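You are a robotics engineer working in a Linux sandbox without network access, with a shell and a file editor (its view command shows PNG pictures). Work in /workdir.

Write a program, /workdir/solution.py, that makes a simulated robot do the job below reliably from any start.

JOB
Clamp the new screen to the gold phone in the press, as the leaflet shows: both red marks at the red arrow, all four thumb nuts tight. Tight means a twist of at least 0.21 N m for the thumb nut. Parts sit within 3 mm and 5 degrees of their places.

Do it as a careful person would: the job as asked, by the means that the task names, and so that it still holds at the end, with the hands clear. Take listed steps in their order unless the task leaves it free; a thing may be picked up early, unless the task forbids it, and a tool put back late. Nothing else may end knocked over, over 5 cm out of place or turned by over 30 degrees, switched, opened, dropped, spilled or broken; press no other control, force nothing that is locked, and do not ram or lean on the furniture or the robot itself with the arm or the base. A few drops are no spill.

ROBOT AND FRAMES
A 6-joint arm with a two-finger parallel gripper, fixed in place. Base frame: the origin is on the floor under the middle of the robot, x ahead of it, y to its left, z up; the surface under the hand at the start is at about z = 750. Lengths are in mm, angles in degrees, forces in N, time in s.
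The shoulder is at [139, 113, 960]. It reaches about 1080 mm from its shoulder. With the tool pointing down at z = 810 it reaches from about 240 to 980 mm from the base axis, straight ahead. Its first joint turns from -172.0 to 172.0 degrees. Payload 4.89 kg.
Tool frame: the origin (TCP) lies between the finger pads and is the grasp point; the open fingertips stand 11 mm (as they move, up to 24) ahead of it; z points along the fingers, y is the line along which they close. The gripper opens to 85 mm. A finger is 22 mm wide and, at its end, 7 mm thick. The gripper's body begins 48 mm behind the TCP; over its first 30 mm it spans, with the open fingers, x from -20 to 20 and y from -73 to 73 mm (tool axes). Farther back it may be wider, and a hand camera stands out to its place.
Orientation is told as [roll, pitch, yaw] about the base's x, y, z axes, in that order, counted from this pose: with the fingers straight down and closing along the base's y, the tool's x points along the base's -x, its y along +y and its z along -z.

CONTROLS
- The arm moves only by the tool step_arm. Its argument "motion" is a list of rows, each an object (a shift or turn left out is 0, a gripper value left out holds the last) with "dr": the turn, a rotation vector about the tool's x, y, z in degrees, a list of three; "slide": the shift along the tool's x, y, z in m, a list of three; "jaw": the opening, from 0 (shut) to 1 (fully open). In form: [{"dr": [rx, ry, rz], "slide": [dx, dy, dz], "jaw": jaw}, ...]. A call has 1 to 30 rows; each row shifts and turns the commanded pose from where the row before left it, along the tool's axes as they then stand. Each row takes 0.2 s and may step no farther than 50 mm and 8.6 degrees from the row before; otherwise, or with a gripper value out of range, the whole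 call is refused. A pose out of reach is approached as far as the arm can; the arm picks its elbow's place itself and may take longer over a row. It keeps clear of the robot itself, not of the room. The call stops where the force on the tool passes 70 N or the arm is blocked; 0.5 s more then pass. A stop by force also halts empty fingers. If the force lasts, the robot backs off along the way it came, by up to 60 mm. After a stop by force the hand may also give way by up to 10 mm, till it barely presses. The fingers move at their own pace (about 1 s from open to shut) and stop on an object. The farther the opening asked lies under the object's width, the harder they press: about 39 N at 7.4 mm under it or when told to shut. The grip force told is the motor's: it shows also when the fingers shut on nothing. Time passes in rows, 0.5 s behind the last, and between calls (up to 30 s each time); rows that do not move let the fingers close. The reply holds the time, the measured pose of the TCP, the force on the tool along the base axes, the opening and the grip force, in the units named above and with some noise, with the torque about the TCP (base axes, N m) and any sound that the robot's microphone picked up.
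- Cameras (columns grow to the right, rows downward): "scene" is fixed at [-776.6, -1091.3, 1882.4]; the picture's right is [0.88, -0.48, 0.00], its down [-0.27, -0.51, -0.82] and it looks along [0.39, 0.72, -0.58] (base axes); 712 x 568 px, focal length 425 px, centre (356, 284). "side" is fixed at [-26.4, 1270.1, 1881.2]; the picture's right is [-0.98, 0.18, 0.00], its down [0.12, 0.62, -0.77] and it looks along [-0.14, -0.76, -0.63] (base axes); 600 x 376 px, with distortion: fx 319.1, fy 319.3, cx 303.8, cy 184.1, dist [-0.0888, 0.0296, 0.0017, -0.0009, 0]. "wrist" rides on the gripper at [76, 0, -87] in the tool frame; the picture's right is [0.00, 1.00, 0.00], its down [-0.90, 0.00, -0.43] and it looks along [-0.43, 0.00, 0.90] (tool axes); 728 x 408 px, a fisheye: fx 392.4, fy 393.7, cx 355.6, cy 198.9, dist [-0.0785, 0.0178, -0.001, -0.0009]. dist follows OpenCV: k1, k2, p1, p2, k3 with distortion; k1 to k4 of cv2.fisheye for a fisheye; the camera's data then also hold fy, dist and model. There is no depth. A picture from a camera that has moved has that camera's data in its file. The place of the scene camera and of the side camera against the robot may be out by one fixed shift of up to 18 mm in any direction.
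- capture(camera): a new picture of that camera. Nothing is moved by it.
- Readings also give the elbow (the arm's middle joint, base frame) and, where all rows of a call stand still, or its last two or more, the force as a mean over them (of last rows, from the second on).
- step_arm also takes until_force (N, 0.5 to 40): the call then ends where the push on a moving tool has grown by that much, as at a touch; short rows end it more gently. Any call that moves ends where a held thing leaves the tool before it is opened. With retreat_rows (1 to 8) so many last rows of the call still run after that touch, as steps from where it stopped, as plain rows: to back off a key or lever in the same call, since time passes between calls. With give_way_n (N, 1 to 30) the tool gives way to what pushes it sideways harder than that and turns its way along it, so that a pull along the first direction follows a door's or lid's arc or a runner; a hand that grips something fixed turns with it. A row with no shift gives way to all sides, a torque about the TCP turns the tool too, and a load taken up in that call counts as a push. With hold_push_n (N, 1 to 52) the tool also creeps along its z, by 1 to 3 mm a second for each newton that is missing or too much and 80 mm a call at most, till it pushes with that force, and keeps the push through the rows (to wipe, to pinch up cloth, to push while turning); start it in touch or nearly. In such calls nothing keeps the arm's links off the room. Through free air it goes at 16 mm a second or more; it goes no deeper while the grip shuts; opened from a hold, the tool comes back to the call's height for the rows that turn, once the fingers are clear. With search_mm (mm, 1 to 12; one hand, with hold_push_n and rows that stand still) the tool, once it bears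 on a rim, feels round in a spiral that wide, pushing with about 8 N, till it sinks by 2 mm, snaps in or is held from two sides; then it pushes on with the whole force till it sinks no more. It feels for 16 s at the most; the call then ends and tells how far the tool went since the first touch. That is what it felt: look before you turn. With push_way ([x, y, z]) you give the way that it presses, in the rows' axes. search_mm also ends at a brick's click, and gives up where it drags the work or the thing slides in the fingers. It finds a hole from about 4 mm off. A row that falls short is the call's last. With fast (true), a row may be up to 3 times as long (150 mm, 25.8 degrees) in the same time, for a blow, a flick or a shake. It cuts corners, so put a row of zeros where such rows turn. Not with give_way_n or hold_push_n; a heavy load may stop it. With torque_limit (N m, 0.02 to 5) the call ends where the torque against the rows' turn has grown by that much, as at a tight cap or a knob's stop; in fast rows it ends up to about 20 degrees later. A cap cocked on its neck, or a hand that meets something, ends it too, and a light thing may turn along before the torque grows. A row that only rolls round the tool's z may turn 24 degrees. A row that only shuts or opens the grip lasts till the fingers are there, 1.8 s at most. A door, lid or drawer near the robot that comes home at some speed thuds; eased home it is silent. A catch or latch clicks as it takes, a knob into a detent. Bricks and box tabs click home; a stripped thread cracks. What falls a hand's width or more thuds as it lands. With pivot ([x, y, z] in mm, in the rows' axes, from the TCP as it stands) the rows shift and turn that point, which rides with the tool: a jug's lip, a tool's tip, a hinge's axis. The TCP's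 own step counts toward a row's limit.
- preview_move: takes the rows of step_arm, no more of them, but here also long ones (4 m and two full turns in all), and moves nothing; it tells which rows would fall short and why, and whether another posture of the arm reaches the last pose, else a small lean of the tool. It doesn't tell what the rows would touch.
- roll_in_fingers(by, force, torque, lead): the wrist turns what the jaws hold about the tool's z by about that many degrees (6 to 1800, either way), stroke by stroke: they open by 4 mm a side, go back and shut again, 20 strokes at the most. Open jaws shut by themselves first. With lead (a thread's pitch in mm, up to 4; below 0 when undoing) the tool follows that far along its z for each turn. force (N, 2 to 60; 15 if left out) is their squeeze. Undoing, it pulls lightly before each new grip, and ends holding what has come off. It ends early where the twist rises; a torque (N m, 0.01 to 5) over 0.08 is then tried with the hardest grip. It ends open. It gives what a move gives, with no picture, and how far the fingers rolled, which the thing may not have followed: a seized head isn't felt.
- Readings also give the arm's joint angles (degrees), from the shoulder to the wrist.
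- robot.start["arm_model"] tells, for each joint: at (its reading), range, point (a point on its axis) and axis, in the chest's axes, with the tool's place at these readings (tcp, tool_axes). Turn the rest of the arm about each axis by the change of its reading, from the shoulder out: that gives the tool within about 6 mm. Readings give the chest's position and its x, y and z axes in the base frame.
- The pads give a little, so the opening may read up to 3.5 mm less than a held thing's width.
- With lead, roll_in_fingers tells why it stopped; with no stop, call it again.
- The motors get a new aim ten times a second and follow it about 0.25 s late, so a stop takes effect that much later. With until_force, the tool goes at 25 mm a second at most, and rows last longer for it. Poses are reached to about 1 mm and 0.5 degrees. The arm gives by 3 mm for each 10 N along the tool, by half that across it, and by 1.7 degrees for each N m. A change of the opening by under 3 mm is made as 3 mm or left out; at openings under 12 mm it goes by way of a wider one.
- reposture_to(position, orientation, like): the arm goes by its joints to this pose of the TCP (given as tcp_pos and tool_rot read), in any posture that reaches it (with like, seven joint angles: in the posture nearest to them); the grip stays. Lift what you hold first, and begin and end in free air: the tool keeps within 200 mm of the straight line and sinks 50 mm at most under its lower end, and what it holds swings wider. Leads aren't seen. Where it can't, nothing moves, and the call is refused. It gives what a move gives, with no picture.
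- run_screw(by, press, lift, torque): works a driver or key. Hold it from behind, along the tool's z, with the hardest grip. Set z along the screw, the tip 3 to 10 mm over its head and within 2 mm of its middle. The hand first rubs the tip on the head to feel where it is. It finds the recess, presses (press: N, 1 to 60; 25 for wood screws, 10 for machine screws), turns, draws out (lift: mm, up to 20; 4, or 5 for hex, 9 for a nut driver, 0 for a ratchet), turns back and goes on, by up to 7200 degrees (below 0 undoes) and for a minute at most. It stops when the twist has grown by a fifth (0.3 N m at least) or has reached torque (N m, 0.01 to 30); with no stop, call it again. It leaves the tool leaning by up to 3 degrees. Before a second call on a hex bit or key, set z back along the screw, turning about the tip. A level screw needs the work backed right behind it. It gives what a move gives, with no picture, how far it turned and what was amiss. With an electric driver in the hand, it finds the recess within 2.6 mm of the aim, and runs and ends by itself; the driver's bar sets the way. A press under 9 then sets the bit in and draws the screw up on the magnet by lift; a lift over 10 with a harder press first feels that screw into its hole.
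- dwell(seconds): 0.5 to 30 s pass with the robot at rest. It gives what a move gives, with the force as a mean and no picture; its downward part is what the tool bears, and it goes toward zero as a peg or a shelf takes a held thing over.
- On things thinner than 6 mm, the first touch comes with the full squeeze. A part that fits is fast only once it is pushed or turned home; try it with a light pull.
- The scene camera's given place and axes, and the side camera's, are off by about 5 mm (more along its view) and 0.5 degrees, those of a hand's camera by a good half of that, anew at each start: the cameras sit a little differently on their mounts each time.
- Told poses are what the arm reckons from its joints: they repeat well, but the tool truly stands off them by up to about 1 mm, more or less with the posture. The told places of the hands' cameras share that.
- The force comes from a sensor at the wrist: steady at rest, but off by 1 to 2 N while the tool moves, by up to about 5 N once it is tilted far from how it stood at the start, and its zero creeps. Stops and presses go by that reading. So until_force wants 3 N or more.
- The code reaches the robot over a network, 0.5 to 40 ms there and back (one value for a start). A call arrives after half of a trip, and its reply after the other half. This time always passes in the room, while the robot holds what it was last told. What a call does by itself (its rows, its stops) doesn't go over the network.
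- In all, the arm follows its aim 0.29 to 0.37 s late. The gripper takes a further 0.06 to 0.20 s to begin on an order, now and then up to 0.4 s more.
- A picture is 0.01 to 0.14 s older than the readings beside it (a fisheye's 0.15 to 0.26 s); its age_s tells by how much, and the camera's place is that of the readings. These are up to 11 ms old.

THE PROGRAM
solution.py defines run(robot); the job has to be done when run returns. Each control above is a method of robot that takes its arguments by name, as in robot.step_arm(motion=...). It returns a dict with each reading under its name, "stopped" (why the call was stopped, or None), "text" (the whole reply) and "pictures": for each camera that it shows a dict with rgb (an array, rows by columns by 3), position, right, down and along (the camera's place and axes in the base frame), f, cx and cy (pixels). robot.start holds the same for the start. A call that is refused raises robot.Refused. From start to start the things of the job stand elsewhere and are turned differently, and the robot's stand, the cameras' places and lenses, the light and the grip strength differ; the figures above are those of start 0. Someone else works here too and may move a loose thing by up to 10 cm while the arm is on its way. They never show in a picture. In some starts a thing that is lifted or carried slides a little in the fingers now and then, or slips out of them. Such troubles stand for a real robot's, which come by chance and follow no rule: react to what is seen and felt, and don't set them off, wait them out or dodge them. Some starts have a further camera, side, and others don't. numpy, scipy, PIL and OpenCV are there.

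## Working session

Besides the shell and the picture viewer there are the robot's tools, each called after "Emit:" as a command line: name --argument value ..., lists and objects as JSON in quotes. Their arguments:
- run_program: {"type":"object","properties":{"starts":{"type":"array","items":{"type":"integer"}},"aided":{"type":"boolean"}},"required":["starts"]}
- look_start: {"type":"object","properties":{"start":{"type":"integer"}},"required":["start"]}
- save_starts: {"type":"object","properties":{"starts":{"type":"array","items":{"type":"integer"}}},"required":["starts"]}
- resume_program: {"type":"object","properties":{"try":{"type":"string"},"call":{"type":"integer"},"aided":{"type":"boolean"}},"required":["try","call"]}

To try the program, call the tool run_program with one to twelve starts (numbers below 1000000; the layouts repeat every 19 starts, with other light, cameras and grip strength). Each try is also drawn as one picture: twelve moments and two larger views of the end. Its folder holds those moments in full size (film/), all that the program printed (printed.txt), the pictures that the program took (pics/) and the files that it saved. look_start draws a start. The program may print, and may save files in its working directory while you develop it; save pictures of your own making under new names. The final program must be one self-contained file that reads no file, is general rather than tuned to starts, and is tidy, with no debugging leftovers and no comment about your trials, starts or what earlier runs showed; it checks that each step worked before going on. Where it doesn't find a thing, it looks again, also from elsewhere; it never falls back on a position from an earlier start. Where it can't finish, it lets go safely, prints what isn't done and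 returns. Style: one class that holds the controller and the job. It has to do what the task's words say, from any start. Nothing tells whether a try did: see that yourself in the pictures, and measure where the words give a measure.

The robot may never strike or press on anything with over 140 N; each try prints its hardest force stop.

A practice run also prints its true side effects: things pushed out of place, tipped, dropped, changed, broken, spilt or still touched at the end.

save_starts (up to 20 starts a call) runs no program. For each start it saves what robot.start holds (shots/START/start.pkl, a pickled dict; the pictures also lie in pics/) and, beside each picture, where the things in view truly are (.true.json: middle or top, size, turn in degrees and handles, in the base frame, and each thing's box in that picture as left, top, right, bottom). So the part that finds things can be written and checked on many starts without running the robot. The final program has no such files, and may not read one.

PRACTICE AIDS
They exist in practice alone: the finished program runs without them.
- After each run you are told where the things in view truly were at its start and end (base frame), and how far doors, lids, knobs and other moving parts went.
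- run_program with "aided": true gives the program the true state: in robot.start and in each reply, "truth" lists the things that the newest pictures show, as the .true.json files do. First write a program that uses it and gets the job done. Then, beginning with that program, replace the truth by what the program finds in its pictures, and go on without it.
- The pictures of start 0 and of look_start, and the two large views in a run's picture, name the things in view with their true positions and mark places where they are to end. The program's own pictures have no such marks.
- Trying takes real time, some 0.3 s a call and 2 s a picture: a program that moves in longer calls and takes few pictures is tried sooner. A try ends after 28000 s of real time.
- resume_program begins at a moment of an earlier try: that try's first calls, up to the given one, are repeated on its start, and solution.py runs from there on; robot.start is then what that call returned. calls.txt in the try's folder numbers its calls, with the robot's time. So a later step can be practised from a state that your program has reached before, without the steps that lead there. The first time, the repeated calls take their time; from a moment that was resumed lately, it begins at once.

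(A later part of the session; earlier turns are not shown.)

```bash
cd /workdir; sed -n 461,905p src/b_job.py; cat src/c_dev.py
```

```text
            laying = abs(self.roll(self.place_of(part) @ between(pose, tool))) if part.period == 360 else 0
            tools.append(tool)
            costs.append(max(abs(self.roll(tool)), laying) + 2000 * (laying > ROLL_LIMIT - 2) + 4 * abs(shift)
                         + 3 * min(self.strain(tool), 100) + 80 * self.failures(tool) ** 2)
        return tools[np.argmin(costs + 600 * clutter(part, pose, view, tools))]

    def ring_grasp(self, part, pose, view):
        """Tool pose on a ring that is in reach, clear of its neighbours and as square as can be."""
        floor = max(self.level, transform(pose, box(part, -2))[:, 2].min() - 1)
        tools, costs = [], []
        for spin, pitch in product(range(0, 360, 10), (0, -15, -25, -35, 15, 25, 35, 60, 75, 90, 145)):
            deeper = 4 * (pitch > 35)
            tool = pose @ hand((0, 0, part.tips + deeper / 3), spin, pitch) @ frame((0, 0, deeper))
            lowest = tool[2, 3] - 11 * abs(tool[2, 0]) - floor
            tool = moved(tool, max(0.0, 2 - lowest) * UP) @ frame((0, 0, -fingertip(part.width)))
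            if abs(tool[2, 1]) < 0.1 and tool[2, 2] < 0 and tilt(tool) < 38:
                tools.append(tool)
                costs.append(self.strain(tool) + (12 + abs(pitch) / 5) * bool(pitch) + 40 * self.failures(tool))
        if not np.isfinite(costs).any():
            return None
        return tools[np.argmin(costs + 60 * clutter(part, pose, view, tools))]

    def look_beside(self, grasp):
        self.travel(max((grasp @ frame((0, side, -105)) for side in (-65, 65)),
                        key=lambda tool: min(40, self.clearance(tool)) - self.swing(tool)[1] / 100))
        return self.look()

    def approach_flat(self, part, pose, view):
        """Measure a flat part from beside its grasp and from over it, till both agree: pose, view and grasp."""
        for _ in range(5):
            planned, view = pose, self.look_beside(self.flat_grasp(part, pose, view))
            pose = locate_flat(part, planned, [view], self.level, 150)
            if pose is None:
                break
            if apart(pose, planned) > 25:
                continue
            grasp = self.flat_grasp(part, pose, view)
            self.travel(grasp @ frame((0, 0, -85)))
            found = locate_flat(part, pose, [view, self.look()], self.level, 0)
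            if found is not None:
                pose = found if tilt(found) > 3 else flat(found[:3, 3], bearing(found[:, 0]))
                grasp = self.flat_grasp(part, pose, view)
                if length(turn_of(between(grasp, self.tool))) < 15:
                    return pose, view, grasp
        return None

    def approach_ring(self, part, pose, view):
        """Measure a ring from beside its grasp and from over it, till both agree: pose, view and grasp."""
        for _ in range(5):
            planned, grasp = pose, self.ring_grasp(part, pose, view)
            if grasp is None:
                break
            view = self.look_beside(grasp)
            found = locate_ring(part, planned, [view], self.level, 150)
            if found is None:
                break
            pose = flat(found[:3, 3])
            if apart(pose, planned) > 15:
                continue
            self.travel(moved(grasp, (pose - planned)[:3, 3] * (1, 1, 0)) @ frame((0, 0, -70)))
            found = locate_ring(part, found, [view, self.look()], self.level, 0)
            if found is not None:
                if not self.may_lie(found):
                    break
                pose = found if tilt(found) > 9 else flat(found[:3, 3])
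                if tilt(between(planned, found)) < 9.5:
                    return pose, view, moved(grasp, (pose - planned)[:3, 3])
        return None

    def approach_fallen(self, part, pose):
        """Measure a ring that lies on its edge or upside down and get ready to grasp it: pose, view and grasp."""
        for _ in range(3 if part.fallen else 0):
            guess, top = pose, (*pose[:2, 3], self.level + CRUISE + 6)
            over = min((hand(top, yaw) @ frame((-55, 0, 0)) for yaw in range(0, 360, 20)), key=self.strain)
            if self.strain(over) == np.inf:
                break
            views = self.look_twice(over)
            shape, pose = locate_fallen(part, guess, views, self.level) or (None, None)
            if shape is None or not self.may_lie(pose):
                break
            if apart(pose, guess) < 15:
                for skew, turn in product((0, 12, -12), range(0, 360, shape.period or 360)):
                    ring = flat(pose[:3, 3], bearing(pose[:, 0]) + skew + turn) @ shape.ring
                    grasp = self.ring_grasp(part, ring, views[-1])
                    if grasp is not None:
                        self.travel(grasp @ frame((0, 0, -70)))
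                        return ring, views[-1], grasp
                break
        return None

    def holding(self):
        return self.gap < self.part.width + 2.5 and self.reply['grasp_force'] > 1

    def check_grip(self, view):
        """Measure how the part sits in the fingers and blank it out of the view; False if it isn't seen there."""
        part, known = self.part, self.tool @ self.grip
        shape = variant(part, outline=part.outline * np.r_[1, self.gap / part.width if part.soft else 1, np.ones(7)])
        pose, _ = climb(shape, known, [view], 3, (0, 2, 4) if part.period else (0,))
        fit = refine(shape, pose, [view], (4, 0.5, 3, 0.3, 4, 0.5) if part.period else (3, 0.3, 0.5, 0, 1, 0))
        before, after = contrast(shape, np.array([known, fit.pose]), [view], 1.0)
        if fit.support > 0.85 or (fit.support > 0.4 and after > before + 0.08):
            self.grip = between(self.tool, fit.pose)
        hide(view, self.tool @ self.grip, box(part, 1))
        return self.holding() and max(before, after) > 0.1

    def reach_round(self, part, grasp):
        """Bring the open fingers down round a part, after a failure more narrowly; False if they are blocked."""
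        if self.snags:
            self.jaw(part.width + 7)
            grasp = grasp @ frame((0, 0, 2 * (part is SCREEN)))  # so thin a part needs the tips on the bench
        self.move(grasp @ frame((0, 0, -55)))
        if not self.feel(grasp):
            if between(self.tool, grasp)[2, 3] > 4:
                return False
            if part is not SCREEN:
                self.move(self.aim @ frame((0, 0, fingertip(self.gap) - fingertip(part.width) - 1.5)))
        return True

    def take(self, part, pose, grasp):
        """Close the fingers on a part and lift it; False if that fails."""
        if not self.reach_round(part, grasp):
            self.snags.append(grasp)
            self.rise()
            return False
        self.jaw(part.squeeze)
        self.settle()
        self.part, self.grip = part, centred(between(self.tool, pose), part)
        if self.holding():
            self.move(self.aim @ frame((0, 0, -12)), 6)
            self.rise()
            self.check_grip(self.look())
        if not self.holding():
            self.snags.append(grasp)
            self.let_go()
        return self.part is not None

    def fetch(self, part, hints):
        """Find a part, at the hinted places first, and take it up."""
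        approach = self.approach_flat if part.period else self.approach_ring
        for guess, view in islice(chain(hints, self.search(part)), 14):
            pose, self.snags = guess, []
            for _ in range(6):
                self.jaw(part.opening)
                found = approach(part, pose, view) or self.approach_fallen(part, pose)
                if found is None:
                    break
                pose, view, grasp = found
                if part.period and not self.in_press(pose):
                    self.homes.setdefault(part.name, pose)
                if self.take(part, pose, grasp):
                    self.forget(part, pose)
                    self.snags = []
                    return
            self.forget(part, guess)
        raise RuntimeError(f'no {part.name} could be found and taken up')

    def let_go(self):
        self.jaw(self.part.width + 11)
        self.part = self.grip = None
        self.rise(CRUISE + 12)

    def tool_for(self, place):
        """The tool pose that brings the held part to a place, by its easiest turn."""
        turns = np.arange(0, 360, self.part.period or 360)
        return min((place @ flat((0, 0, 0), turn) @ np.linalg.inv(self.grip) for turn in turns),
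                   key=lambda tool: abs(self.roll(tool)))

    def height_over(self, place):
        return (self.tool @ self.grip)[2, 3] - place[2, 3]

    def line_up(self, place):
        """Bring the held part right over a place; False if it is no longer in the fingers."""
        above = moved(place, (self.part.hover + self.level - place[2, 3]) * UP)
        self.travel(self.tool_for(above))
        for _ in range(3):
            if not self.check_grip(self.look()):
                return False
            if apart(self.tool_for(above), self.tool) < 1.5:
                break
            self.move(self.tool_for(above))
        return True

    def lower(self, goal, place, play):
        """Push the held part gently toward a tool pose; True if it then stands within play of its place."""
        self.move(goal, 3, until_force=self.part.push)
        if self.part.period and self.height_over(place) > play:
            self.check_grip(self.look())
        return self.height_over(place) < play

    def nest(self, place):
        """Lower the held part between the corner guides. If caught, shift it from its raised end, else aside."""
        for aside in (0.8, -1.6, 0):
            goal = self.tool_for(moved(place, -self.part.beyond * UP))
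            self.move(moved(goal, (self.tool[2, 3] - goal[2, 3]) * UP))
            if self.lower(goal, place, self.part.play):
                return True
            if not self.holding():
                break
            pose = self.tool @ self.grip
            place = place @ frame((-np.sign(pose[2, 0]), 0, 0) if tilt(pose) > 0.6 else (0, aside, 0))
            self.move(moved(self.aim, 4 * UP))
        return False

    def slip_on(self, place):
        """Lower the held part over the studs, feeling round for the holes where it is caught."""
        goal, play = self.tool_for(moved(place, -self.part.beyond * UP)), self.part.play
        for _ in range(3):
            if self.lower(goal, place, play) or not self.holding():
                break
            self.step([{'slide': [0, 0, 0]}] * 3, hold_push_n=4, search_mm=4)
            self.log('search')
            if 'it sank' in (self.reply['stopped'] or ''):
                play = max(play, 4)
            self.aim, goal = self.tool, moved(self.tool, min(0.0, -self.part.beyond - self.height_over(place)) * UP)
        return self.height_over(place) < play

    def set_down(self, place):
        """Lower the held part into its place in the press; False if it is caught on the way."""
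        return self.line_up(place) and (self.nest if self.part.hover < STUD_HEIGHT else self.slip_on)(place)

    def put_aside(self):
        """Set the held part down where it lay, a ring as upright as can be where the plate lay; place and view."""
        place = self.homes.get(self.part.name, self.homes.get(PLATE.name))
        if self.part.period:
            tool = self.tool_for(place)
        else:
            pitch = min(48.0, wrap(np.degrees(np.arctan2(self.grip[0, 2], -self.grip[2, 2])) - 60) + 60)
            tool = min((hand(place[:3, 3] + 8 * UP, yaw, pitch) @ frame((0, 0, -fingertip(self.gap)))
                        for yaw in range(0, 360, 15)), key=self.strain)
        self.travel(moved(tool, 30 * UP))
        for _ in range(3):
            self.feel(moved(tool, -6 * UP))
            if self.tool[2, 3] < tool[2, 3] + 6:
                break
        self.let_go()
        return flat(place[:3, 3], bearing(place[:, 0])), self.look()

    # ------------------------------------------------------------------------------------- the job

    def lay(self):
        """Carry the held flat part to the press; True once it is down in its place, or lost."""
        part, side = self.part, 0
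        for _ in range(3):
            over = backed(self.tool_for(self.place_of(part)), self.level + CRUISE + 10)
            aside = 65 + 0.8 * part.size[1]
            self.travel(sorted((over @ frame((0, y, 0)) for y in (-aside, aside)),
                               key=lambda tool: abs(length(tool[:2, 3] - self.shoulder[:2]) - 450))[side])
            view = self.look()
            if not self.check_grip(view):
                break
            if not self.follow_press(view):
                side = 1 - side
            elif self.set_down(self.place_of(part)) or not self.holding():
                return True
        return not self.holding()

    def fit_flat(self, part):
        """Put a flat part into the press; returns its pose in the press."""
        hints = []
        for _ in range(5):
            self.fetch(part, hints)
            if abs(self.grip[0, 3]) > 30 or not self.lay():
                hints = [self.put_aside()]
                self.find_press_again()
                continue
            self.let_go()
            view = self.look()
            if part is not PLATE:
                self.marker = (BASE, np.eye(4))
                self.follow_press(view, 0)
            place = self.place_of(part)
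            pose = track(part, place, view)
            if pose is not None and apart(pose, place) < 2.2 and abs(bearing(between(place, pose)[:, 0])) < 2.5:
                return flat(between(self.press, pose)[:3, 3], bearing(between(self.press, pose)[:, 0]))
            hints = [(place, view)]
        raise RuntimeError(f'the {part.name} is not in its place')

    def find_stud(self, stud):
        """Look at a stud from above and bring its place up to date."""
        for _ in range(3):
            self.travel(self.over_stud(stud))
            view = self.look()
            self.check_grip(view)
            if not self.follow_press(view):
                self.find_press_again()
            elif apart(self.over_stud(stud), self.tool) < 10:
                expected = frame(self.stud_top(stud))
                for shape in STUD_TOPS:
                    fit = refine(shape, expected, [view], (2, 2, 0, 0, 0, 0))
                    if fit.support > 0.65 and contrast(shape, fit.pose[None], [view], 0.6)[0] > 0.45:
                        self.studs[stud, :2] = between(self.press, fit.pose)[:2, 3]
                        break
                return

    def thread(self, stud):
        """Carry the held ring to a stud; True once it is down on it, or lost."""
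        for _ in range(3):
            self.find_stud(stud)
            place = flat((*self.stud_top(stud)[:2], self.level + self.part.seat), yaw_and_lean(self.aim)[0])
            if not self.holding() or self.set_down(place) or not self.holding():
                return True
        return False

    def ring_on(self, part, stud):
        """The pose of the buffer or nut on a stud, seen from two sides; None if there is none."""
        for _ in range(3):
            over = self.over_stud(stud)
            views = self.look_twice(over)
            if not self.follow_press(views[-1]):
                self.find_press_again()
            if apart(over, self.over_stud(stud)) < 15:
                break
        wall = variant(part, outline=part.outline[:-10])
        poses = frame([(*self.stud_top(stud)[:2], self.level + part.seat + rise) for rise in range(-14, 24, 2)])
        pose, score = climb(wall, poses[contrast(wall, poses, views, 2).argmax()], views, 2, (0, 1, 2))
        fit = refine(wall, pose, views, (2, 2, 2, 0, 0, 0))
        return fit.pose if score > 0.5 and fit.support > 0.5 else None

    def fit_ring(self, part, stud):
        """Put a buffer or a nut on a stud; returns its pose there."""
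        hints = []
        for _ in range(8):
            if not self.part:
                self.fetch(part, hints)
            if tilt(self.grip) > 6 or abs(self.grip[0, 3]) > 4 or not self.thread(stud):
                hints = [self.put_aside()]
                continue
            self.let_go()
            hints, pose = [], self.ring_on(part, stud)
            if pose is not None:
                if pose[2, 3] < self.level + part.seat + 4 + 3 * part.soft:
                    return pose
                self.jaw(part.opening)
                grasp = self.upright(pose[:3, 3] + (part.tips + fingertip(part.width)) * UP)
                self.travel(backed(grasp, self.level + CRUISE + 25))
                self.take(part, pose, grasp)
        raise RuntimeError(f'{part.name} {stud + 1} is not on its stud')

    def nut_on(self, stud):
        pose = self.ring_on(NUT, stud)
        if pose is None:
            raise RuntimeError(f'thumb nut {stud + 1} is no longer seen on its stud')
        return pose

    def nut_grasp(self, nut):
        return self.upright(nut[:3, 3] + (NUT.tips - 1 + fingertip(NUT.width)) * UP, -90)

    def straddle(self, nut):
        """Lower the open fingers round a nut on its stud; False if they meet something."""
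        self.jaw(NUT_FREE)
        self.travel(backed(self.nut_grasp(nut), self.level + CRUISE + 6))
        return self.feel(self.nut_grasp(nut))

    def spin(self, nut, strokes):
        """Give a loose nut so many half turns; False if it comes to bear before that."""
        free = True
        for stroke in range(strokes if self.straddle(nut) else 0):
            if stroke:
                self.step(rolls(-180))
                self.move(self.nut_grasp(moved(nut, -stroke * PITCH / 2 * UP)))
            self.jaw(NUT.squeeze)
            free = self.step(rolls(180), torque_limit=SNUG)
            self.log('stroke')
            self.jaw(NUT_FREE)
            if not free:
                break
        self.rise(CRUISE + 6)
        return free

    def run_down(self, stud, nut):
        """Spin a nut down till it stands just clear of its buffer."""
        strokes = FREE_STROKES
        for _ in range(5):
            self.spin(nut, strokes)
            nut = self.nut_on(stud)
            strokes = round(FREE_STROKES + 2 * (nut[2, 3] - self.level - NUT.seat) / PITCH)
            if strokes < 5:
                return
            strokes = min(strokes, FREE_STROKES) - 2
        raise RuntimeError(f'thumb nut {stud + 1} does not run down its stud')

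    def ease(self, stud, torque, most, opening):
        """Turn a nut by small steps till it bears a twist; the highest twist, and how far it gave under load."""
        twist = peak = gave = turned = 0
        if self.straddle(self.nut_on(stud)):
            self.settle()
            zero = self.reply['ft_torque'][2]
            self.jaw(opening)
            self.log('grip')
            while peak < torque and turned < most and not (peak > ENOUGH and twist < peak - 0.08):
                angle = 2.5 if twist > SNUG else 5
                turned, gave = turned + angle, gave + angle * (twist > SNUG)
                if not self.step(rolls(angle)):
                    break
                twist = self.reply['ft_torque'][2] - zero
                peak = max(peak, twist)
                self.log('nudge')
            self.jaw(NUT_FREE)
        self.rise(CRUISE + 6)
        return peak, gave

    def tighten(self):
        """Draw the nuts down evenly and crosswise, round by round, till none of them gives any more."""
        loose = range(4)
        for _ in range(14):
            loose = [stud for stud in loose if self.ease(stud, SNUG, 90, NUT.squeeze)[0] < SNUG]
        for again, opening in enumerate((21, 21, 20, 0, 0, 0)):
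            results = [self.ease(stud, TIGHT, 180, opening) for stud in range(4)]
            if again and all(peak > ENOUGH and gave < 12 for peak, gave in results):
                return
        raise RuntimeError('the thumb nuts are not all tight')

    def log(self, tag):
        pass

    def build(self):
        self.survey()
        phone = self.fit_flat(PHONE)
        self.phone_place = moved(phone, -phone[2, 3] * UP)
        self.fit_flat(SCREEN)
        self.marker = (PAD, self.fit_flat(PAD))
        self.marker = (PLATE_RIM, self.fit_flat(PLATE))
        for stud in range(4):
            self.fit_ring(BUFFER, stud)
        for stud in range(4):
            self.run_down(stud, self.fit_ring(NUT, stud))
        self.tighten()

    def withdraw(self):
        """Set down whatever is still held and take the open hand well clear."""
        if self.part and self.holding():
            self.put_aside()
        self.jaw(max(self.gap, NUT_FREE))
        self.rise(200)

    def run(self):
        for task in (self.build, self.withdraw):
            try:
                task()
            except (RuntimeError, self.robot.Refused) as trouble:
                print(f'Not done: {trouble}.')


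def run(robot):
    ScreenPress(robot).run()


# ---- development only
import pickle, functools, traceback, time
np.set_printoptions(suppress=True, linewidth=220, precision=2)
TRUE_NAMES = {'stud': 'xx', 'press': 'press base', 'phone': 'gold phone', 'screen': 'new screen', 'foam pad': 'foam pad', 'pressure plate': 'pressure plate', 'buffer': 'buffer', 'thumb nut': 'thumb nut'}
LOG = []
import builtins
TRACE = open('trace.txt', 'w')
def tprint(*a): builtins.print(*a, file=TRACE, flush=True)
CAP = [None]
_mv = make_view
def show(x):
    if isinstance(x, np.ndarray) and x.shape == (4, 4):
        if x[2, 2] < 0: return 'T<%.1f %.1f %.1f y%.1f t%.1f>' % (*x[:3, 3], yaw_and_lean(x)[0], tilt(x))
        return 'P<%.1f %.1f %.1f y%.1f t%.1f>' % (*x[:3, 3], bearing(x[:, 0]), tilt(x))
    if isinstance(x, SimpleNamespace): return getattr(x, 'name', None) or ('view%s' % getattr(x, 'n', '') if hasattr(x, 'rgb') else 'fit')
    if isinstance(x, (tuple, list)): return '(' + ' '.join(show(y) for y in x) + ')'
    if isinstance(x, float): return '%.2f' % x
    return str(x)
DEPTH = [0]; JOB = [None]
def truth(job, name, near=None):
    T = [t for t in ((CAP[0] if CAP[0] and CAP[0]['_t'] == job.reply['time_s'] else job.reply).get('truth') or []) if TRUE_NAMES[name] in t['name'] and 'centre' in t]
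    if near is not None and T: T = [min(T, key=lambda t: length(np.subtract(t['centre'][:2], near[:2, 3])))]
    return ' '.join('TRUE[%s z%s y%s t%s]' % (t['centre'][:2], t.get('foot_top_z'), round(wrap(t.get('yaw', 0) + 90)), t.get('tilt')) for t in T)
def traced(name, f, method=True):
    @functools.wraps(f)
    def g(*a, **k):
        job = JOB[0]
        if name in ('fetch', 'lay', 'fit_flat', 'fit_ring', 'survey', 'tighten', 'set_down', 'run_down', 'twist', 'thread', 'put_aside', 'find_press_again', 'approach_ring'):
            tprint('  ' * DEPTH[0] + '> ' + name, show(a[method:]), 't=%.0f' % job.reply['time_s'])
        DEPTH[0] += 1
        try: r = f(*a, **k)
        finally: DEPTH[0] -= 1
        extra = ''
        if name in ('locate', 'track'): extra = truth(job, a[0].name, a[1]) + ' #%d' % (len(LOG) - 1)
        if name == 'follow_press': extra = show(job.press) + truth(job, 'press')
        if name == 'check_grip': extra = 'gap %.1f f%.0f grip %s %s at %s %s #%d' % (job.gap, job.reply['grasp_force'], job.grip[:3, 3], turn_of(DOWN @ job.grip @ flat((0, 0, 0), 0 if job.grip[1, 1] > 0 else 180)), show(job.tool @ job.grip), truth(job, job.part.name, job.tool), len(LOG) - 1)
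        if name in ('feel', 'set_down'): extra = show(job.tool) + ' F%s' % job.reply['wrist_force'] + (truth(job, job.part.name, job.tool) if job.part else '')
        if name == 'move':
            if k.get('until_force', 4) > 4 or ('until_force' in k and a[2] == 3): tprint('  ' * DEPTH[0] + 'push', r, show(job.tool), 'gap', job.gap, truth(job, job.part.name, job.tool) if job.part else '')
            if r or 'until_force' in k: return r
            extra = show(job.tool) + str(job.reply['stopped'])[:150]
        tprint('  ' * DEPTH[0] + name, show(a[method:]) if name not in ('check_grip', 'follow_press', 'approach_flat', 'approach_ring', 'take', 'ring_grasp', 'locate') else '', '->', show(r), extra) if name not in ('fit_flat', 'fit_ring', 'lay', 'survey', 'fetch') else None
        return r
    return g
for n in ('move', 'feel', 'find_press', 'survey', 'follow_press', 'approach_flat', 'approach_ring', 'approach_fallen', 'check_grip', 'take', 'fetch', 'find_press_again', 'set_down', 'lay', 'fit_flat', 'fit_ring', 'tighten', 'run_down', 'ring_grasp', 'sightings', 'find_stud', 'regrip', 'ring_on', 'ease', 'spin', 'thread', 'put_aside'):
    if hasattr(ScreenPress, n): setattr(ScreenPress, n, traced(n, getattr(ScreenPress, n)))
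locate_flat = traced('locate', locate_flat, False); locate_ring = traced('locate', locate_ring, False); track = traced('track', track, False); locate_fallen = traced('locate', locate_fallen, False)
def _log(self, tag): r = self.reply; tprint('  ' * DEPTH[0] + tag, show(self.tool), 'F', r['wrist_force'], 'T', r['ft_torque'][2], 'gap', self.gap, r['grasp_force'], (r['stopped'] or '')[:130], truth(self, self.part.name if self.part else 'thumb nut', self.tool), r['text'][:260].replace('\n', ' ') if tag == 'search' else '')
ScreenPress.log = _log
_refine = refine
def refine(part, pose, views, spread, mount=None):
    f = _refine(part, pose, views, spread, mount)
    if JOB[0].press is not None or mount is not None: tprint('  ' * DEPTH[0] + '. refine %s sup %.2f seen %.2f sc %.2f' % (part.name, f.support, f.seen, contrast(part, f.pose[None], views, 1.5)[0]), show(f.pose))
    return f
_look = ScreenPress.look
def look(self):
    v = _look(self); v.n = len(LOG)
    LOG.append(dict(pic=CAP[0]['pictures']['wrist'], tool=self.tool, gap=self.gap, truth=CAP[0].get('truth'), part=self.part and self.part.name, grip=self.grip, press=self.press, t=self.reply['time_s']))
    return v
ScreenPress.look = look
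def dump(job):
    pickle.dump(dict(log=LOG, mount=job.mount, level=job.level, press=job.press, marker=job.marker[1], studs=job.studs, bias=job.bias, homes=job.homes, cloud=job.obstacles.data), open('log.pkl', 'wb'))
class Spy:
    def __init__(s, r): s._r = r
    def __getattr__(s, n): return getattr(s._r, n)
    last = {}
    def step_arm(s, **k):
        r = s._r.step_arm(**k); job = JOB[0]
        if job.press is not None and job.marker[0] is PLATE_RIM:
            for t in r.get('truth') or []:
                if 'centre' in t and (t['name'] in ('yellow buffer', 'blue pressure plate', 'orange foam pad', 'new screen')) and t['centre'][2] < 798 and job.in_press(frame(t['centre'])):
                    key = t['name'][:6] + str(int(np.argmin([apart(frame(t['centre']), frame(job.stud_top(i))) for i in range(4)])) if 'buffer' in t['name'] else '')
                    now = (t['foot_top_z'], t['tilt'])
                    if s.last.get(key) != now and not job.part: tprint('WATCH t=%.1f' % r['time_s'], key, now, 'rows', len(k['motion']), list(k['motion'][0])); s.last[key] = now
        return r
    def capture(s, **k):
        CAP[0] = r = s._r.capture(**k); r['_t'] = JOB[0].reply['time_s']; return r
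def run(robot):
    job = JOB[0] = ScreenPress(Spy(robot)); t0 = time.time()
    try: job.run()
    except Exception: tprint(traceback.format_exc()); print(traceback.format_exc()[-300:])
    print('END t=%.0f real=%.0f cpu=%.0f' % (job.reply['time_s'], time.time() - t0, time.process_time())); dump(job)
```

```bash
cd /workdir; cat m.py | head -30; for s in 0 15; do echo "=== $s"; sed 's/  */ /g' runs/036_start$s/trace.txt | tac | awk '{print} /DROP/{exit}' | tac | grep -v refine | cut -c1-200 | head -70; done
```

```text
import sys
from dv import *
sc=float(sys.argv[2]); ims=[]
for a in sys.argv[3:]:
    r,ids=a.split(':'); D=load(r)
    for i in ids.split(','):
        im=cv2.resize(raw(D,int(i)),None,fx=sc,fy=sc,interpolation=cv2.INTER_AREA); cv2.putText(im,r[-7:]+' '+i,(5,18),0,.6,(255,0,255),2); ims.append(im)
mont(ims,int(sys.argv[1]))
=== 0
DROP T<594.8 -41.5 868.4 y7.7 t0.2>
 > lay () t=174
 check_grip -> False gap 51.6 f0 grip [ 4.67 -0.08 12.38] [0.03 0.1 0.12] at P<590.1 -42.1 856.0 y7.8 t0.2> TRUE[[573.0, 19.0] z[756.0, 775.0] y6 t17] #33
 track (press P<605.5 -148.6 750.8 y7.8 t0.0> view34) -> P<605.3 -149.3 750.9 y7.9 t0.2> TRUE[[605.0, -148.0] z[750.0, 811.0] y8 t0] #34
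 follow_press -> True P<605.3 -149.3 750.8 y7.9 t0.0>TRUE[[605.0, -148.0] z[750.0, 811.0] y8 t0]
 track (screen P<605.5 -149.6 773.3 y8.1 t0.0> view34) -> None TRUE[[573.0, 19.0] z[756.0, 775.0] y6 t17] #34
 > fetch (screen ((P<605.5 -149.6 773.3 y8.1 t0.0> view34))) t=178
 locate -> P<573.6 18.2 764.6 y5.9 t17.4> TRUE[[573.0, 19.0] z[756.0, 775.0] y6 t17] #35
 locate -> P<573.7 18.6 764.2 y6.0 t17.5> TRUE[[573.0, 19.0] z[756.0, 775.0] y6 t17] #36
 locate -> P<573.7 18.4 764.8 y6.0 t17.7> TRUE[[573.0, 19.0] z[756.0, 775.0] y6 t17] #37
 approach_flat -> (P<573.7 18.4 764.8 y6.0 t17.7> view36 T<573.2 24.3 783.2 y6.1 t17.7>) 
 feel (T<573.2 24.3 783.2 y6.1 t17.7>) -> False T<573.7 24.3 783.9 y6.1 t17.6> F[-0.3, 0.5, -0.4]
 take -> False 
 locate -> P<573.1 21.2 763.7 y3.8 t17.3> TRUE[[572.0, 22.0] z[756.0, 774.0] y4 t15] #38
 locate -> P<572.9 21.2 764.0 y3.7 t16.8> TRUE[[572.0, 22.0] z[756.0, 774.0] y4 t15] #39
 approach_flat -> (P<572.9 21.2 764.0 y3.7 t16.8> view38 T<563.5 26.2 782.4 y3.7 t16.8>) 
 feel (T<563.6 25.6 780.5 y3.7 t16.8>) -> False T<563.8 26.8 784.1 y3.4 t16.7> F[-0.9, 0.8, 0.4]
 take -> False 
 locate -> P<573.2 22.1 763.5 y4.8 t16.5> TRUE[[573.0, 23.0] z[756.0, 773.0] y5 t15] #40
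 locate -> P<573.2 22.0 763.7 y4.8 t16.1> TRUE[[573.0, 23.0] z[756.0, 773.0] y5 t15] #41
 approach_flat -> (P<573.2 22.0 763.7 y4.8 t16.1> view40 T<545.9 25.0 782.3 y4.9 t16.1>) 
 feel (T<546.0 24.5 780.4 y4.9 t16.1>) -> False T<545.8 25.4 783.7 y4.9 t16.2> F[-0.7, 0.4, 0.3]
 take -> False 
 locate -> P<573.7 23.1 763.1 y5.5 t16.1> TRUE[[573.0, 24.0] z[756.0, 772.0] y6 t14] #42
 locate -> P<573.6 22.9 763.1 y5.5 t15.8> TRUE[[573.0, 24.0] z[756.0, 772.0] y6 t14] #43
 approach_flat -> (P<573.6 22.9 763.1 y5.5 t15.8> view42 T<564.2 27.3 781.7 y5.5 t15.8>) 
 feel (T<564.2 26.7 779.8 y5.5 t15.8>) -> False T<564.7 27.6 783.2 y5.4 t15.3> F[-0.7, 0.8, -0.1]
 take -> False 
 locate -> P<573.7 22.5 763.2 y5.6 t15.5> TRUE[[573.0, 23.0] z[756.0, 772.0] y6 t14] #44
 locate -> P<573.6 22.3 763.1 y5.6 t15.2> TRUE[[573.0, 23.0] z[756.0, 772.0] y6 t14] #45
 approach_flat -> (P<573.6 22.3 763.1 y5.6 t15.2> view44 T<582.0 28.2 781.7 y5.6 t15.2>) 
 feel (T<582.1 27.7 779.8 y5.6 t15.2>) -> False T<581.5 30.5 792.9 y5.5 t15.0> F[0.0, 0.1, 0.8]
 take -> False 
 locate -> P<574.2 22.7 761.5 y5.6 t14.4> TRUE[[573.0, 23.0] z[756.0, 772.0] y6 t14] #46
 locate -> P<573.8 22.5 762.8 y5.6 t14.4> TRUE[[573.0, 23.0] z[756.0, 772.0] y6 t14] #47
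 approach_flat -> (P<573.8 22.5 762.8 y5.6 t14.4> view46 T<555.4 25.5 781.3 y5.5 t14.4>) 
 feel (T<555.4 25.0 779.4 y5.5 t14.4>) -> False T<556.1 26.0 782.6 y5.5 t14.3> F[-0.7, -0.4, 0.5]
 take -> False 
 sightings (screen) -> () 
 sightings (screen) -> ((P<573.2 21.4 766.8 y4.6 t0.0> view51)) 
 locate -> P<577.1 21.0 761.4 y4.3 t10.3> TRUE[[574.0, 22.0] z[756.0, 771.0] y5 t14] #56
 locate -> P<576.8 21.1 761.5 y4.6 t13.6> TRUE[[574.0, 22.0] z[756.0, 771.0] y5 t14] #57
 approach_flat -> (P<576.8 21.1 761.5 y4.6 t13.6> view56 T<577.1 25.6 780.2 y4.8 t13.6>) 
 feel (T<577.1 25.6 780.2 y4.8 t13.6>) -> False T<577.6 25.9 781.5 y4.5 t13.4> F[-0.3, 0.6, 0.7]
 take -> False 
 locate -> P<575.7 19.1 762.5 y7.1 t13.4> TRUE[[576.0, 20.0] z[756.0, 770.0] y7 t12] #58
 locate -> P<575.9 19.2 762.4 y7.1 t13.1> TRUE[[576.0, 20.0] z[756.0, 770.0] y7 t12] #59
 approach_flat -> (P<575.9 19.2 762.4 y7.1 t13.1> view58 T<566.4 22.4 781.2 y7.1 t13.1>) 
 feel (T<566.5 22.0 779.3 y7.1 t13.1>) -> False T<566.4 22.6 781.9 y7.1 t12.8> F[-0.3, 0.0, 0.8]
 check_grip -> False gap 50.7 f0 grip [-8.76 -0. 20.91] [0. 0.15 0. ] at P<572.9 36.8 838.8 y7.1 t12.8> TRUE[[576.0, 18.0] z[756.0, 770.0] y8 t12] #60
 take -> False 
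 locate -> P<576.4 17.8 761.8 y7.6 t13.0> TRUE[[576.0, 18.0] z[756.0, 770.0] y8 t12] #61
 locate -> P<576.6 17.8 761.7 y7.6 t12.6> TRUE[[576.0, 18.0] z[756.0, 770.0] y8 t12] #62
 approach_flat -> (P<576.6 17.8 761.7 y7.6 t12.6> view61 T<549.3 18.4 780.5 y7.6 t12.6>) 
 feel (T<549.3 17.9 778.6 y7.6 t12.6>) -> False T<549.3 17.9 781.7 y7.6 t12.3> F[-0.6, 0.3, 0.6]
 check_grip -> False gap 50.7 f0 grip [-26.22 -0. 22.07] [0. 0.35 0. ] at P<574.3 34.1 837.1 y7.5 t12.3> TRUE[[577.0, 17.0] z[756.0, 770.0] y8 t12] #63
 take -> False 
 locate -> P<576.9 16.0 761.9 y8.2 t11.0> TRUE[[577.0, 17.0] z[756.0, 770.0] y8 t12] #64
 locate -> P<577.0 16.0 761.9 y8.1 t11.3> TRUE[[577.0, 17.0] z[756.0, 770.0] y8 t12] #65
 approach_flat -> (P<577.0 16.0 761.9 y8.1 t11.3> view64 T<558.6 17.2 780.8 y8.1 t11.3>) 
 feel (T<558.7 16.8 778.8 y8.1 t11.3>) -> False T<558.4 17.8 781.1 y8.5 t11.4> F[-0.6, 0.3, 0.3]
 check_grip -> False gap 50.7 f0 grip [-17.73 -0. 22.11] [0. 0.06 0. ] at P<574.0 31.0 837.2 y8.5 t11.4> TRUE[[577.0, 17.0] z[756.0, 769.0] y9 t11] #66
 take -> False 
 locate -> P<572.8 18.9 768.3 y8.6 t6.4> TRUE[[577.0, 17.0] z[756.0, 769.0] y9 t11] #67
 locate -> P<577.4 16.2 762.2 y8.7 t11.0> TRUE[[577.0, 17.0] z[756.0, 769.0] y9 t11] #68
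 approach_flat -> (P<577.4 16.2 762.2 y8.7 t11.0> view67 T<568.0 18.4 781.1 y8.7 t11.0>) 
 feel (T<568.0 18.1 779.2 y8.7 t11.0>) -> False T<568.3 18.7 780.9 y8.5 t11.0> F[-0.5, 0.0, 1.0]
 check_grip -> False gap 51.3 f0 grip [-8.19 0. 22.69] [0. 0.19 0. ] at P<574.3 31.1 836.6 y8.6 t11.1> TRUE[[577.0, 16.0] z[756.0, 769.0] y9 t11] #69
 take -> False 
 locate -> P<574.0 17.3 766.5 y9.4 t7.4> TRUE[[577.0, 16.0] z[756.0, 769.0] y9 t11] #70
=== 15
DROP T<678.4 -120.9 866.1 y-2.2 t0.2>
 > lay () t=178
 check_grip -> False gap 51.5 f0 grip [-0.32 -0.01 18.38] [-0.07 0.22 -0.02] at P<680.7 -78.5 847.4 y-2.2 t0.0> TRUE[[663.0, -92.0] z[750.0, 774.0] y-13 t17] #34
 track (press P<676.0 -185.7 748.2 y-2.1 t0.0> view35) -> P<675.7 -186.6 748.3 y-2.0 t0.3> TRUE[[678.0, -187.0] z[750.0, 811.0] y-2 t0] #35
 follow_press -> True P<675.7 -186.6 748.2 y-2.0 t0.0>TRUE[[678.0, -187.0] z[750.0, 811.0] y-2 t0]
 track (screen P<675.9 -186.9 770.7 y-2.2 t0.0> view35) -> None TRUE[[663.0, -92.0] z[750.0, 774.0] y-13 t17] #35
 > fetch (screen ((P<675.9 -186.9 770.7 y-2.2 t0.0> view35))) t=184
 locate -> P<662.0 -90.8 757.4 y-12.5 t14.5> TRUE[[663.0, -92.0] z[750.0, 774.0] y-13 t17] #36
 locate -> P<662.3 -91.4 756.6 y-12.1 t15.5> TRUE[[663.0, -92.0] z[750.0, 774.0] y-13 t17] #37
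 locate -> P<662.2 -91.0 757.6 y-12.3 t16.6> TRUE[[663.0, -92.0] z[750.0, 774.0] y-13 t17] #38
 approach_flat -> (P<662.2 -91.0 757.6 y-12.3 t16.6> view37 T<661.7 -97.0 777.8 y-12.6 t16.6>) 
 feel (T<661.7 -97.0 777.8 y-12.6 t16.6>) -> False T<661.2 -100.1 788.8 y-12.6 t16.5> F[-0.2, 1.0, 2.9]
 take -> False 
 locate -> P<662.0 -91.3 757.5 y-12.2 t17.0> TRUE[[663.0, -92.0] z[750.0, 774.0] y-13 t17] #39
 locate -> P<661.8 -91.0 758.6 y-12.2 t18.1> TRUE[[663.0, -92.0] z[750.0, 774.0] y-13 t17] #40
 approach_flat -> (P<661.8 -91.0 758.6 y-12.2 t18.1> view39 T<678.9 -101.6 778.6 y-12.6 t18.1>) 
 feel (T<679.0 -100.9 776.7 y-12.6 t18.1>) -> False T<679.2 -105.2 790.3 y-12.7 t18.1> F[0.1, 0.1, 2.7]
 take -> False 
 locate -> P<661.9 -91.1 758.0 y-12.2 t17.9> TRUE[[663.0, -92.0] z[750.0, 774.0] y-13 t17] #41
 locate -> P<662.1 -91.0 758.4 y-12.2 t17.8> TRUE[[663.0, -92.0] z[750.0, 774.0] y-13 t17] #42
 approach_flat -> (P<662.1 -91.0 758.4 y-12.2 t17.8> view41 T<661.7 -97.4 778.5 y-12.6 t17.8>) 
 feel (T<661.7 -96.8 776.6 y-12.6 t17.8>) -> False T<661.0 -101.1 790.1 y-12.7 t17.4> F[0.0, 0.5, 1.9]
 take -> False 
 locate -> P<665.1 -91.8 753.4 y-12.2 t15.9> TRUE[[663.0, -92.0] z[750.0, 774.0] y-13 t17] #43
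 locate -> P<661.9 -91.0 758.4 y-12.2 t18.4> TRUE[[663.0, -92.0] z[750.0, 774.0] y-13 t17] #44
 approach_flat -> (P<661.9 -91.0 758.4 y-12.2 t18.4> view43 T<652.7 -95.7 778.7 y-12.6 t18.4>) 
 feel (T<652.7 -95.0 776.8 y-12.6 t18.4>) -> False T<652.7 -98.0 786.7 y-12.6 t18.3> F[0.8, 0.9, 2.3]
 take -> False 
 locate -> P<661.8 -91.1 757.8 y-12.2 t17.6> TRUE[[663.0, -92.0] z[750.0, 774.0] y-13 t17] #45
 locate -> P<662.0 -90.9 758.4 y-12.3 t17.6> TRUE[[663.0, -92.0] z[750.0, 774.0] y-13 t17] #46
 approach_flat -> (P<662.0 -90.9 758.4 y-12.3 t17.6> view45 T<687.8 -103.3 778.3 y-12.6 t17.6>) 
 feel (T<687.9 -102.7 776.4 y-12.6 t17.6>) -> False T<687.6 -107.5 790.1 y-12.6 t17.4> F[-0.1, 0.6, 2.2]
 take -> False 
 locate -> P<661.5 -91.0 757.9 y-12.2 t17.8> TRUE[[663.0, -92.0] z[750.0, 774.0] y-13 t17] #47
 locate -> P<661.8 -90.9 758.4 y-12.2 t17.8> TRUE[[663.0, -92.0] z[750.0, 774.0] y-13 t17] #48
 approach_flat -> (P<661.8 -90.9 758.4 y-12.2 t17.8> view47 T<643.7 -93.3 778.5 y-12.6 t17.8>) 
 feel (T<643.8 -92.7 776.6 y-12.6 t17.8>) -> False T<643.5 -95.3 786.3 y-12.7 t17.6> F[-0.1, 0.5, 2.5]
 take -> False 
 sightings (screen) -> () 
 sightings (screen) -> ((P<669.9 -88.6 748.2 y-12.8 t0.0> view50)) 
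 locate -> P<662.2 -90.7 758.2 y-12.2 t16.6> TRUE[[663.0, -92.0] z[750.0, 774.0] y-13 t17] #57
 locate -> P<662.1 -90.7 758.2 y-12.3 t16.6> TRUE[[663.0, -92.0] z[750.0, 774.0] y-13 t17] #58
 approach_flat -> (P<662.1 -90.7 758.2 y-12.3 t16.6> view57 T<661.7 -96.6 777.9 y-12.6 t16.6>) 
 feel (T<661.7 -96.6 777.9 y-12.6 t16.6>) -> False T<661.5 -99.8 788.8 y-12.9 t16.4> F[0.6, 0.3, 1.0]
 take -> False 
 locate -> P<661.8 -91.2 757.8 y-12.2 t17.1> TRUE[[663.0, -92.0] z[750.0, 774.0] y-13 t17] #59
 locate -> P<661.7 -91.0 758.4 y-12.2 t17.5> TRUE[[663.0, -92.0] z[750.0, 774.0] y-13 t17] #60
 approach_flat -> (P<661.7 -91.0 758.4 y-12.2 t17.5> view59 T<678.8 -101.3 778.3 y-12.6 t17.5>) 
 feel (T<678.8 -100.7 776.4 y-12.6 t17.5>) -> False T<678.6 -104.5 790.0 y-12.7 t17.3> F[0.2, 0.1, 1.1]
 take -> False 
 locate -> P<662.1 -91.1 757.5 y-12.2 t17.6> TRUE[[663.0, -92.0] z[750.0, 774.0] y-13 t17] #61
 locate -> P<662.2 -90.9 757.9 y-12.2 t17.6> TRUE[[663.0, -92.0] z[750.0, 774.0] y-13 t17] #62
 approach_flat -> (P<662.2 -90.9 757.9 y-12.2 t17.6> view61 T<661.8 -97.4 778.4 y-12.6 t17.6>) 
 feel (T<661.8 -96.8 776.4 y-12.6 t17.6>) -> False T<661.4 -101.2 790.1 y-12.8 t17.4> F[0.4, 0.5, 1.8]
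 take -> False 
 locate -> P<661.7 -91.2 757.8 y-12.1 t17.7> TRUE[[663.0, -92.0] z[750.0, 774.0] y-13 t17] #63
 locate -> P<662.1 -91.1 758.1 y-12.2 t17.8> TRUE[[663.0, -92.0] z[750.0, 774.0] y-13 t17] #64
 approach_flat -> (P<662.1 -91.1 758.1 y-12.2 t17.8> view63 T<696.7 -105.7 778.3 y-12.6 t17.8>) 
 feel (T<696.7 -105.1 776.4 y-12.6 t17.8>) -> False T<696.5 -109.6 790.0 y-12.5 t17.9> F[-0.1, 0.4, 2.7]
 take -> False 
 locate -> P<661.6 -91.1 758.4 y-12.1 t17.9> TRUE[[663.0, -92.0] z[750.0, 774.0] y-13 t17] #65
 locate -> P<662.0 -91.0 758.5 y-12.2 t18.0> TRUE[[663.0, -92.0] z[750.0, 774.0] y-13 t17] #66
 approach_flat -> (P<662.0 -91.0 758.5 y-12.2 t18.0> view65 T<687.9 -103.6 778.5 y-12.6 t18.0>) 
 feel (T<687.9 -103.0 776.6 y-12.6 t18.0>) -> False T<687.6 -107.0 790.3 y-12.5 t17.6> F[-0.8, 0.3, 1.3]
 take -> False 
 locate -> P<661.8 -90.9 758.1 y-12.2 t18.2> TRUE[[663.0, -92.0] z[750.0, 774.0] y-13 t17] #67
 locate -> P<662.1 -90.9 758.2 y-12.3 t17.7> TRUE[[663.0, -92.0] z[750.0, 774.0] y-13 t17] #68
 approach_flat -> (P<662.1 -90.9 758.2 y-12.3 t17.7> view67 T<644.1 -93.3 778.4 y-12.7 t17.7>) 
 feel (T<644.1 -92.7 776.5 y-12.7 t17.7>) -> False T<643.4 -95.2 786.2 y-12.8 t17.6> F[0.2, 0.5, 2.1]
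 take -> False 
```

```bash
cd /workdir; for s in 2 5 16; do echo "=== $s"; sed 's/  */ /g' runs/036_start$s/trace.txt | tac | awk '{print} /DROP/{exit}' | tac | grep -v refine | cut -c1-170 | head -24; done; echo == 9; sed 's/  */ /g' runs/036_start9/trace.txt | grep -v refine | grep -n -E 'DROP|fit_flat|track \((screen|foam)|set_down|push' | cut -c1-200 | head -50
```

```text
=== 2
DROP T<531.1 5.2 864.5 y-30.4 t0.0>
 > lay () t=339
 check_grip -> False gap 50.0 f0 grip [ 0.44 0. 21.81] [0. 0.2 0. ] at P<473.8 -70.4 845.7 y-91.4 t0.3> TRUE[[549.0, 26.0] z[750.0, 801.0] y-14 t51] #61
 track (press P<585.1 -73.3 749.4 y88.4 t0.0> view62) -> P<585.8 -73.8 749.3 y88.5 t0.1> TRUE[[585.0, -73.0] z[750.0, 811.0] y88 t0] #62
 follow_press -> True P<585.8 -73.8 749.4 y88.5 t0.0>TRUE[[585.0, -73.0] z[750.0, 811.0] y88 t0]
 track (foam pad P<585.8 -73.8 774.5 y88.5 t0.0> view62) -> None TRUE[[549.0, 26.0] z[750.0, 801.0] y-14 t51] #62
 > fetch (foam pad ((P<585.8 -73.8 774.5 y88.5 t0.0> view62))) t=345
 locate -> None TRUE[[549.0, 26.0] z[750.0, 801.0] y-14 t51] #63
 approach_flat -> None 
 approach_fallen (foam pad P<585.8 -73.8 774.5 y88.5 t0.0>) -> None 
 sightings (foam pad) -> () 
 sightings (foam pad) -> ((P<555.7 14.4 749.4 y164.9 t0.0> view67)) 
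 locate -> None TRUE[[549.0, 26.0] z[750.0, 801.0] y-14 t51] #72
 approach_flat -> None 
 approach_fallen (foam pad P<555.7 14.4 749.4 y164.9 t0.0>) -> None 
 sightings (foam pad) -> ((P<281.6 968.7 755.4 y108.0 t0.0> view93)) 
 move (T<219.8 948.6 880.9 y108.0 t0.0> 40) -> False T<254.4 891.6 906.0 y100.3 t1.8>None
 locate -> None TRUE[[549.0, 26.0] z[750.0, 801.0] y-14 t51] #94
 approach_flat -> None 
 approach_fallen (foam pad P<281.6 968.7 755.4 y108.0 t0.0>) -> None 
move (T<253.7 890.4 949.4 y100.3 t1.8> 40) -> False T<253.4 890.8 915.4 y100.3 t2.1>None
=== 5
DROP T<565.0 -156.8 868.2 y0.8 t0.0>
 > lay () t=326
 check_grip -> False gap 50.4 f0 grip [-0.04 -0. 21.54] [-0. 0.1 -0. ] at P<563.7 -66.5 846.6 y-179.2 t0.1> TRUE[[564.0, -91.0] z[750.0, 777.0] y178 t13] #57
 track (press P<565.5 -178.5 750.2 y-179.3 t0.0> view58) -> P<565.3 -179.0 750.0 y-179.2 t0.3> TRUE[[565.0, -179.0] z[750.0, 811.0] y-179 t0] #58
 follow_press -> True P<565.3 -179.0 750.2 y-179.2 t0.0>TRUE[[565.0, -179.0] z[750.0, 811.0] y-179 t0]
 track (foam pad P<565.3 -179.0 775.3 y-179.2 t0.0> view58) -> None TRUE[[564.0, -91.0] z[750.0, 777.0] y178 t13] #58
 > fetch (foam pad ((P<565.3 -179.0 775.3 y-179.2 t0.0> view58))) t=332
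 locate -> P<564.3 -89.7 758.4 y177.2 t12.4> TRUE[[564.0, -91.0] z[750.0, 777.0] y178 t13] #59
 locate -> P<564.3 -90.3 758.8 y177.1 t12.7> TRUE[[564.0, -91.0] z[750.0, 777.0] y178 t13] #60
 locate -> P<564.2 -90.1 759.1 y177.1 t13.0> TRUE[[564.0, -91.0] z[750.0, 777.0] y178 t13] #61
 approach_flat -> (P<564.2 -90.1 759.1 y177.1 t13.0> view60 T<563.2 -94.6 779.1 y-2.6 t13.0>) 
 feel (T<563.2 -94.6 779.1 y-2.6 t13.0>) -> False T<562.4 -95.9 786.7 y-2.6 t13.1> F[-0.4, -2.1, 3.4]
 take -> False 
 locate -> P<564.1 -90.2 758.9 y177.2 t12.8> TRUE[[564.0, -91.0] z[750.0, 777.0] y178 t14] #62
 locate -> P<564.2 -90.0 759.4 y177.3 t13.2> TRUE[[564.0, -91.0] z[750.0, 777.0] y178 t14] #63
 approach_flat -> (P<564.2 -90.0 759.4 y177.3 t13.2> view62 T<572.3 -95.1 779.8 y-2.5 t13.2>) 
 feel (T<572.3 -95.1 779.8 y-2.5 t13.2>) -> False T<571.8 -96.7 787.0 y-2.7 t13.1> F[0.9, -0.4, 2.5]
 take -> False 
 locate -> P<564.3 -90.3 759.1 y177.3 t13.1> TRUE[[564.0, -91.0] z[750.0, 776.0] y178 t14] #64
 locate -> P<564.3 -90.0 759.4 y177.4 t13.4> TRUE[[564.0, -91.0] z[750.0, 776.0] y178 t14] #65
 approach_flat -> (P<564.3 -90.0 759.4 y177.4 t13.4> view64 T<545.6 -93.9 778.9 y-2.5 t13.4>) 
 feel (T<545.6 -93.9 778.9 y-2.5 t13.4>) -> False T<545.2 -95.9 787.4 y-2.3 t13.0> F[0.6, -0.4, 2.6]
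 take -> False 
 locate -> P<563.7 -90.1 759.5 y178.0 t17.9> TRUE[[564.0, -91.0] z[750.0, 776.0] y178 t18] #66
=== 16
DROP T<398.6 -178.4 868.7 y-79.4 t0.1>
 > lay () t=277
 check_grip -> False gap 49.7 f0 grip [-1.17 0.26 21.62] [-0.12 0.06 0.03] at P<508.8 -158.7 846.7 y100.6 t0.1> TRUE[[447.0, -169.0] z[750.0, 795.0] y101 t41] #49
 track (press P<399.2 -179.7 750.3 y100.7 t0.0> view50) -> P<398.4 -179.8 750.0 y100.9 t0.3> TRUE[[398.0, -180.0] z[750.0, 811.0] y101 t0] #50
 follow_press -> True P<398.4 -179.8 750.3 y100.9 t0.0>TRUE[[398.0, -180.0] z[750.0, 811.0] y101 t0]
 track (foam pad P<398.4 -179.8 775.4 y100.9 t0.0> view50) -> None TRUE[[447.0, -169.0] z[750.0, 795.0] y101 t41] #50
 > fetch (foam pad ((P<398.4 -179.8 775.4 y100.9 t0.0> view50))) t=283
 locate -> None TRUE[[447.0, -169.0] z[750.0, 795.0] y101 t41] #51
 approach_flat -> None 
 approach_fallen (foam pad P<398.4 -179.8 775.4 y100.9 t0.0>) -> None 
 sightings (foam pad) -> () 
 sightings (foam pad) -> ((P<441.0 -170.3 766.3 y101.2 t0.0> view54)) 
 locate -> None TRUE[[447.0, -169.0] z[750.0, 795.0] y101 t41] #60
 approach_flat -> None 
 approach_fallen (foam pad P<441.0 -170.3 766.3 y101.2 t0.0>) -> None 
 sightings (foam pad) -> ((P<343.0 754.6 766.3 y89.2 t0.0> view67)) 
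 locate -> None TRUE[[447.0, -169.0] z[750.0, 795.0] y101 t41] #82
 approach_flat -> None 
 approach_fallen (foam pad P<343.0 754.6 766.3 y89.2 t0.0>) -> None 
== 9
3:> fit_flat (phone) t=58
12:DROP T<223.9 553.8 865.1 y89.1 t0.2>
30: > set_down (P<342.0 574.5 765.0 y89.3 t0.0>) t=131
32: push False T<342.2 575.0 786.9 y89.2 t0.5> gap 58.9 TRUE[[343.0, 576.0] z[766.0, 775.0] y89 t0]
33: set_down (P<342.0 574.5 765.0 y89.3 t0.0>) -> True T<342.2 575.0 786.9 y89.2 t0.5> F[-0.4, 0.1, -0.2]TRUE[[343.0, 576.0] z[766.0, 775.0] y89 t0]
37:> fit_flat (screen) t=142
46:DROP T<233.2 580.0 867.7 y89.2 t0.2>
51: track (screen P<342.6 574.6 772.1 y89.2 t0.0> view34) -> None TRUE[[192.0, 528.0] z[763.0, 779.0] y90 t7] #34
69: > set_down (P<342.6 574.6 772.1 y89.2 t0.0>) t=220
71: push False T<343.4 562.2 795.6 y89.0 t5.9> gap 54.7 TRUE[[344.0, 573.0] z[777.0, 781.0] y89 t1]
72: set_down (P<342.6 574.6 772.1 y89.2 t0.0>) -> True T<343.4 562.2 795.6 y89.0 t5.9> F[-0.1, -0.1, 0.9]TRUE[[344.0, 573.0] z[777.0, 781.0] y89 t1]
75: track (screen P<341.7 574.9 772.1 y89.2 t0.0> view43) -> P<342.9 574.9 771.9 y89.1 t0.0> TRUE[[344.0, 573.0] z[775.0, 778.0] y89 t0] #43
76:> fit_flat (foam pad) t=231
85:DROP T<223.9 576.8 867.0 y81.5 t0.1>
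90: track (foam pad P<341.7 574.5 774.7 y89.3 t0.0> view48) -> None TRUE[[213.0, 575.0] z[752.0, 784.0] y-113 t14] #48
103: > set_down (P<341.7 574.5 774.7 y89.3 t0.0>) t=282
105: push False T<341.9 574.6 798.5 y89.4 t0.9> gap 51.5 TRUE[[343.0, 575.0] z[777.0, 786.0] y-91 t1]
106: set_down (P<341.7 574.5 774.7 y89.3 t0.0>) -> True T<341.9 574.6 798.5 y89.4 t0.9> F[-0.7, 0.2, 0.6]TRUE[[343.0, 575.0] z[777.0, 786.0] y-91 t1]
109: track (foam pad P<341.0 574.8 774.7 y89.2 t0.0> view55) -> P<341.8 576.1 774.7 y89.3 t0.4> TRUE[[343.0, 575.0] z[775.0, 788.0] y-91 t2] #55
110:> fit_flat (pressure plate) t=293
119:DROP T<191.5 576.8 867.0 y89.4 t0.3>
```

```bash
cd /workdir; python m.py 3 0.62 036_start0:36 036_start15:37 036_start15:38; cp v/a.png v/a1.png
```

```text
(no output)
```

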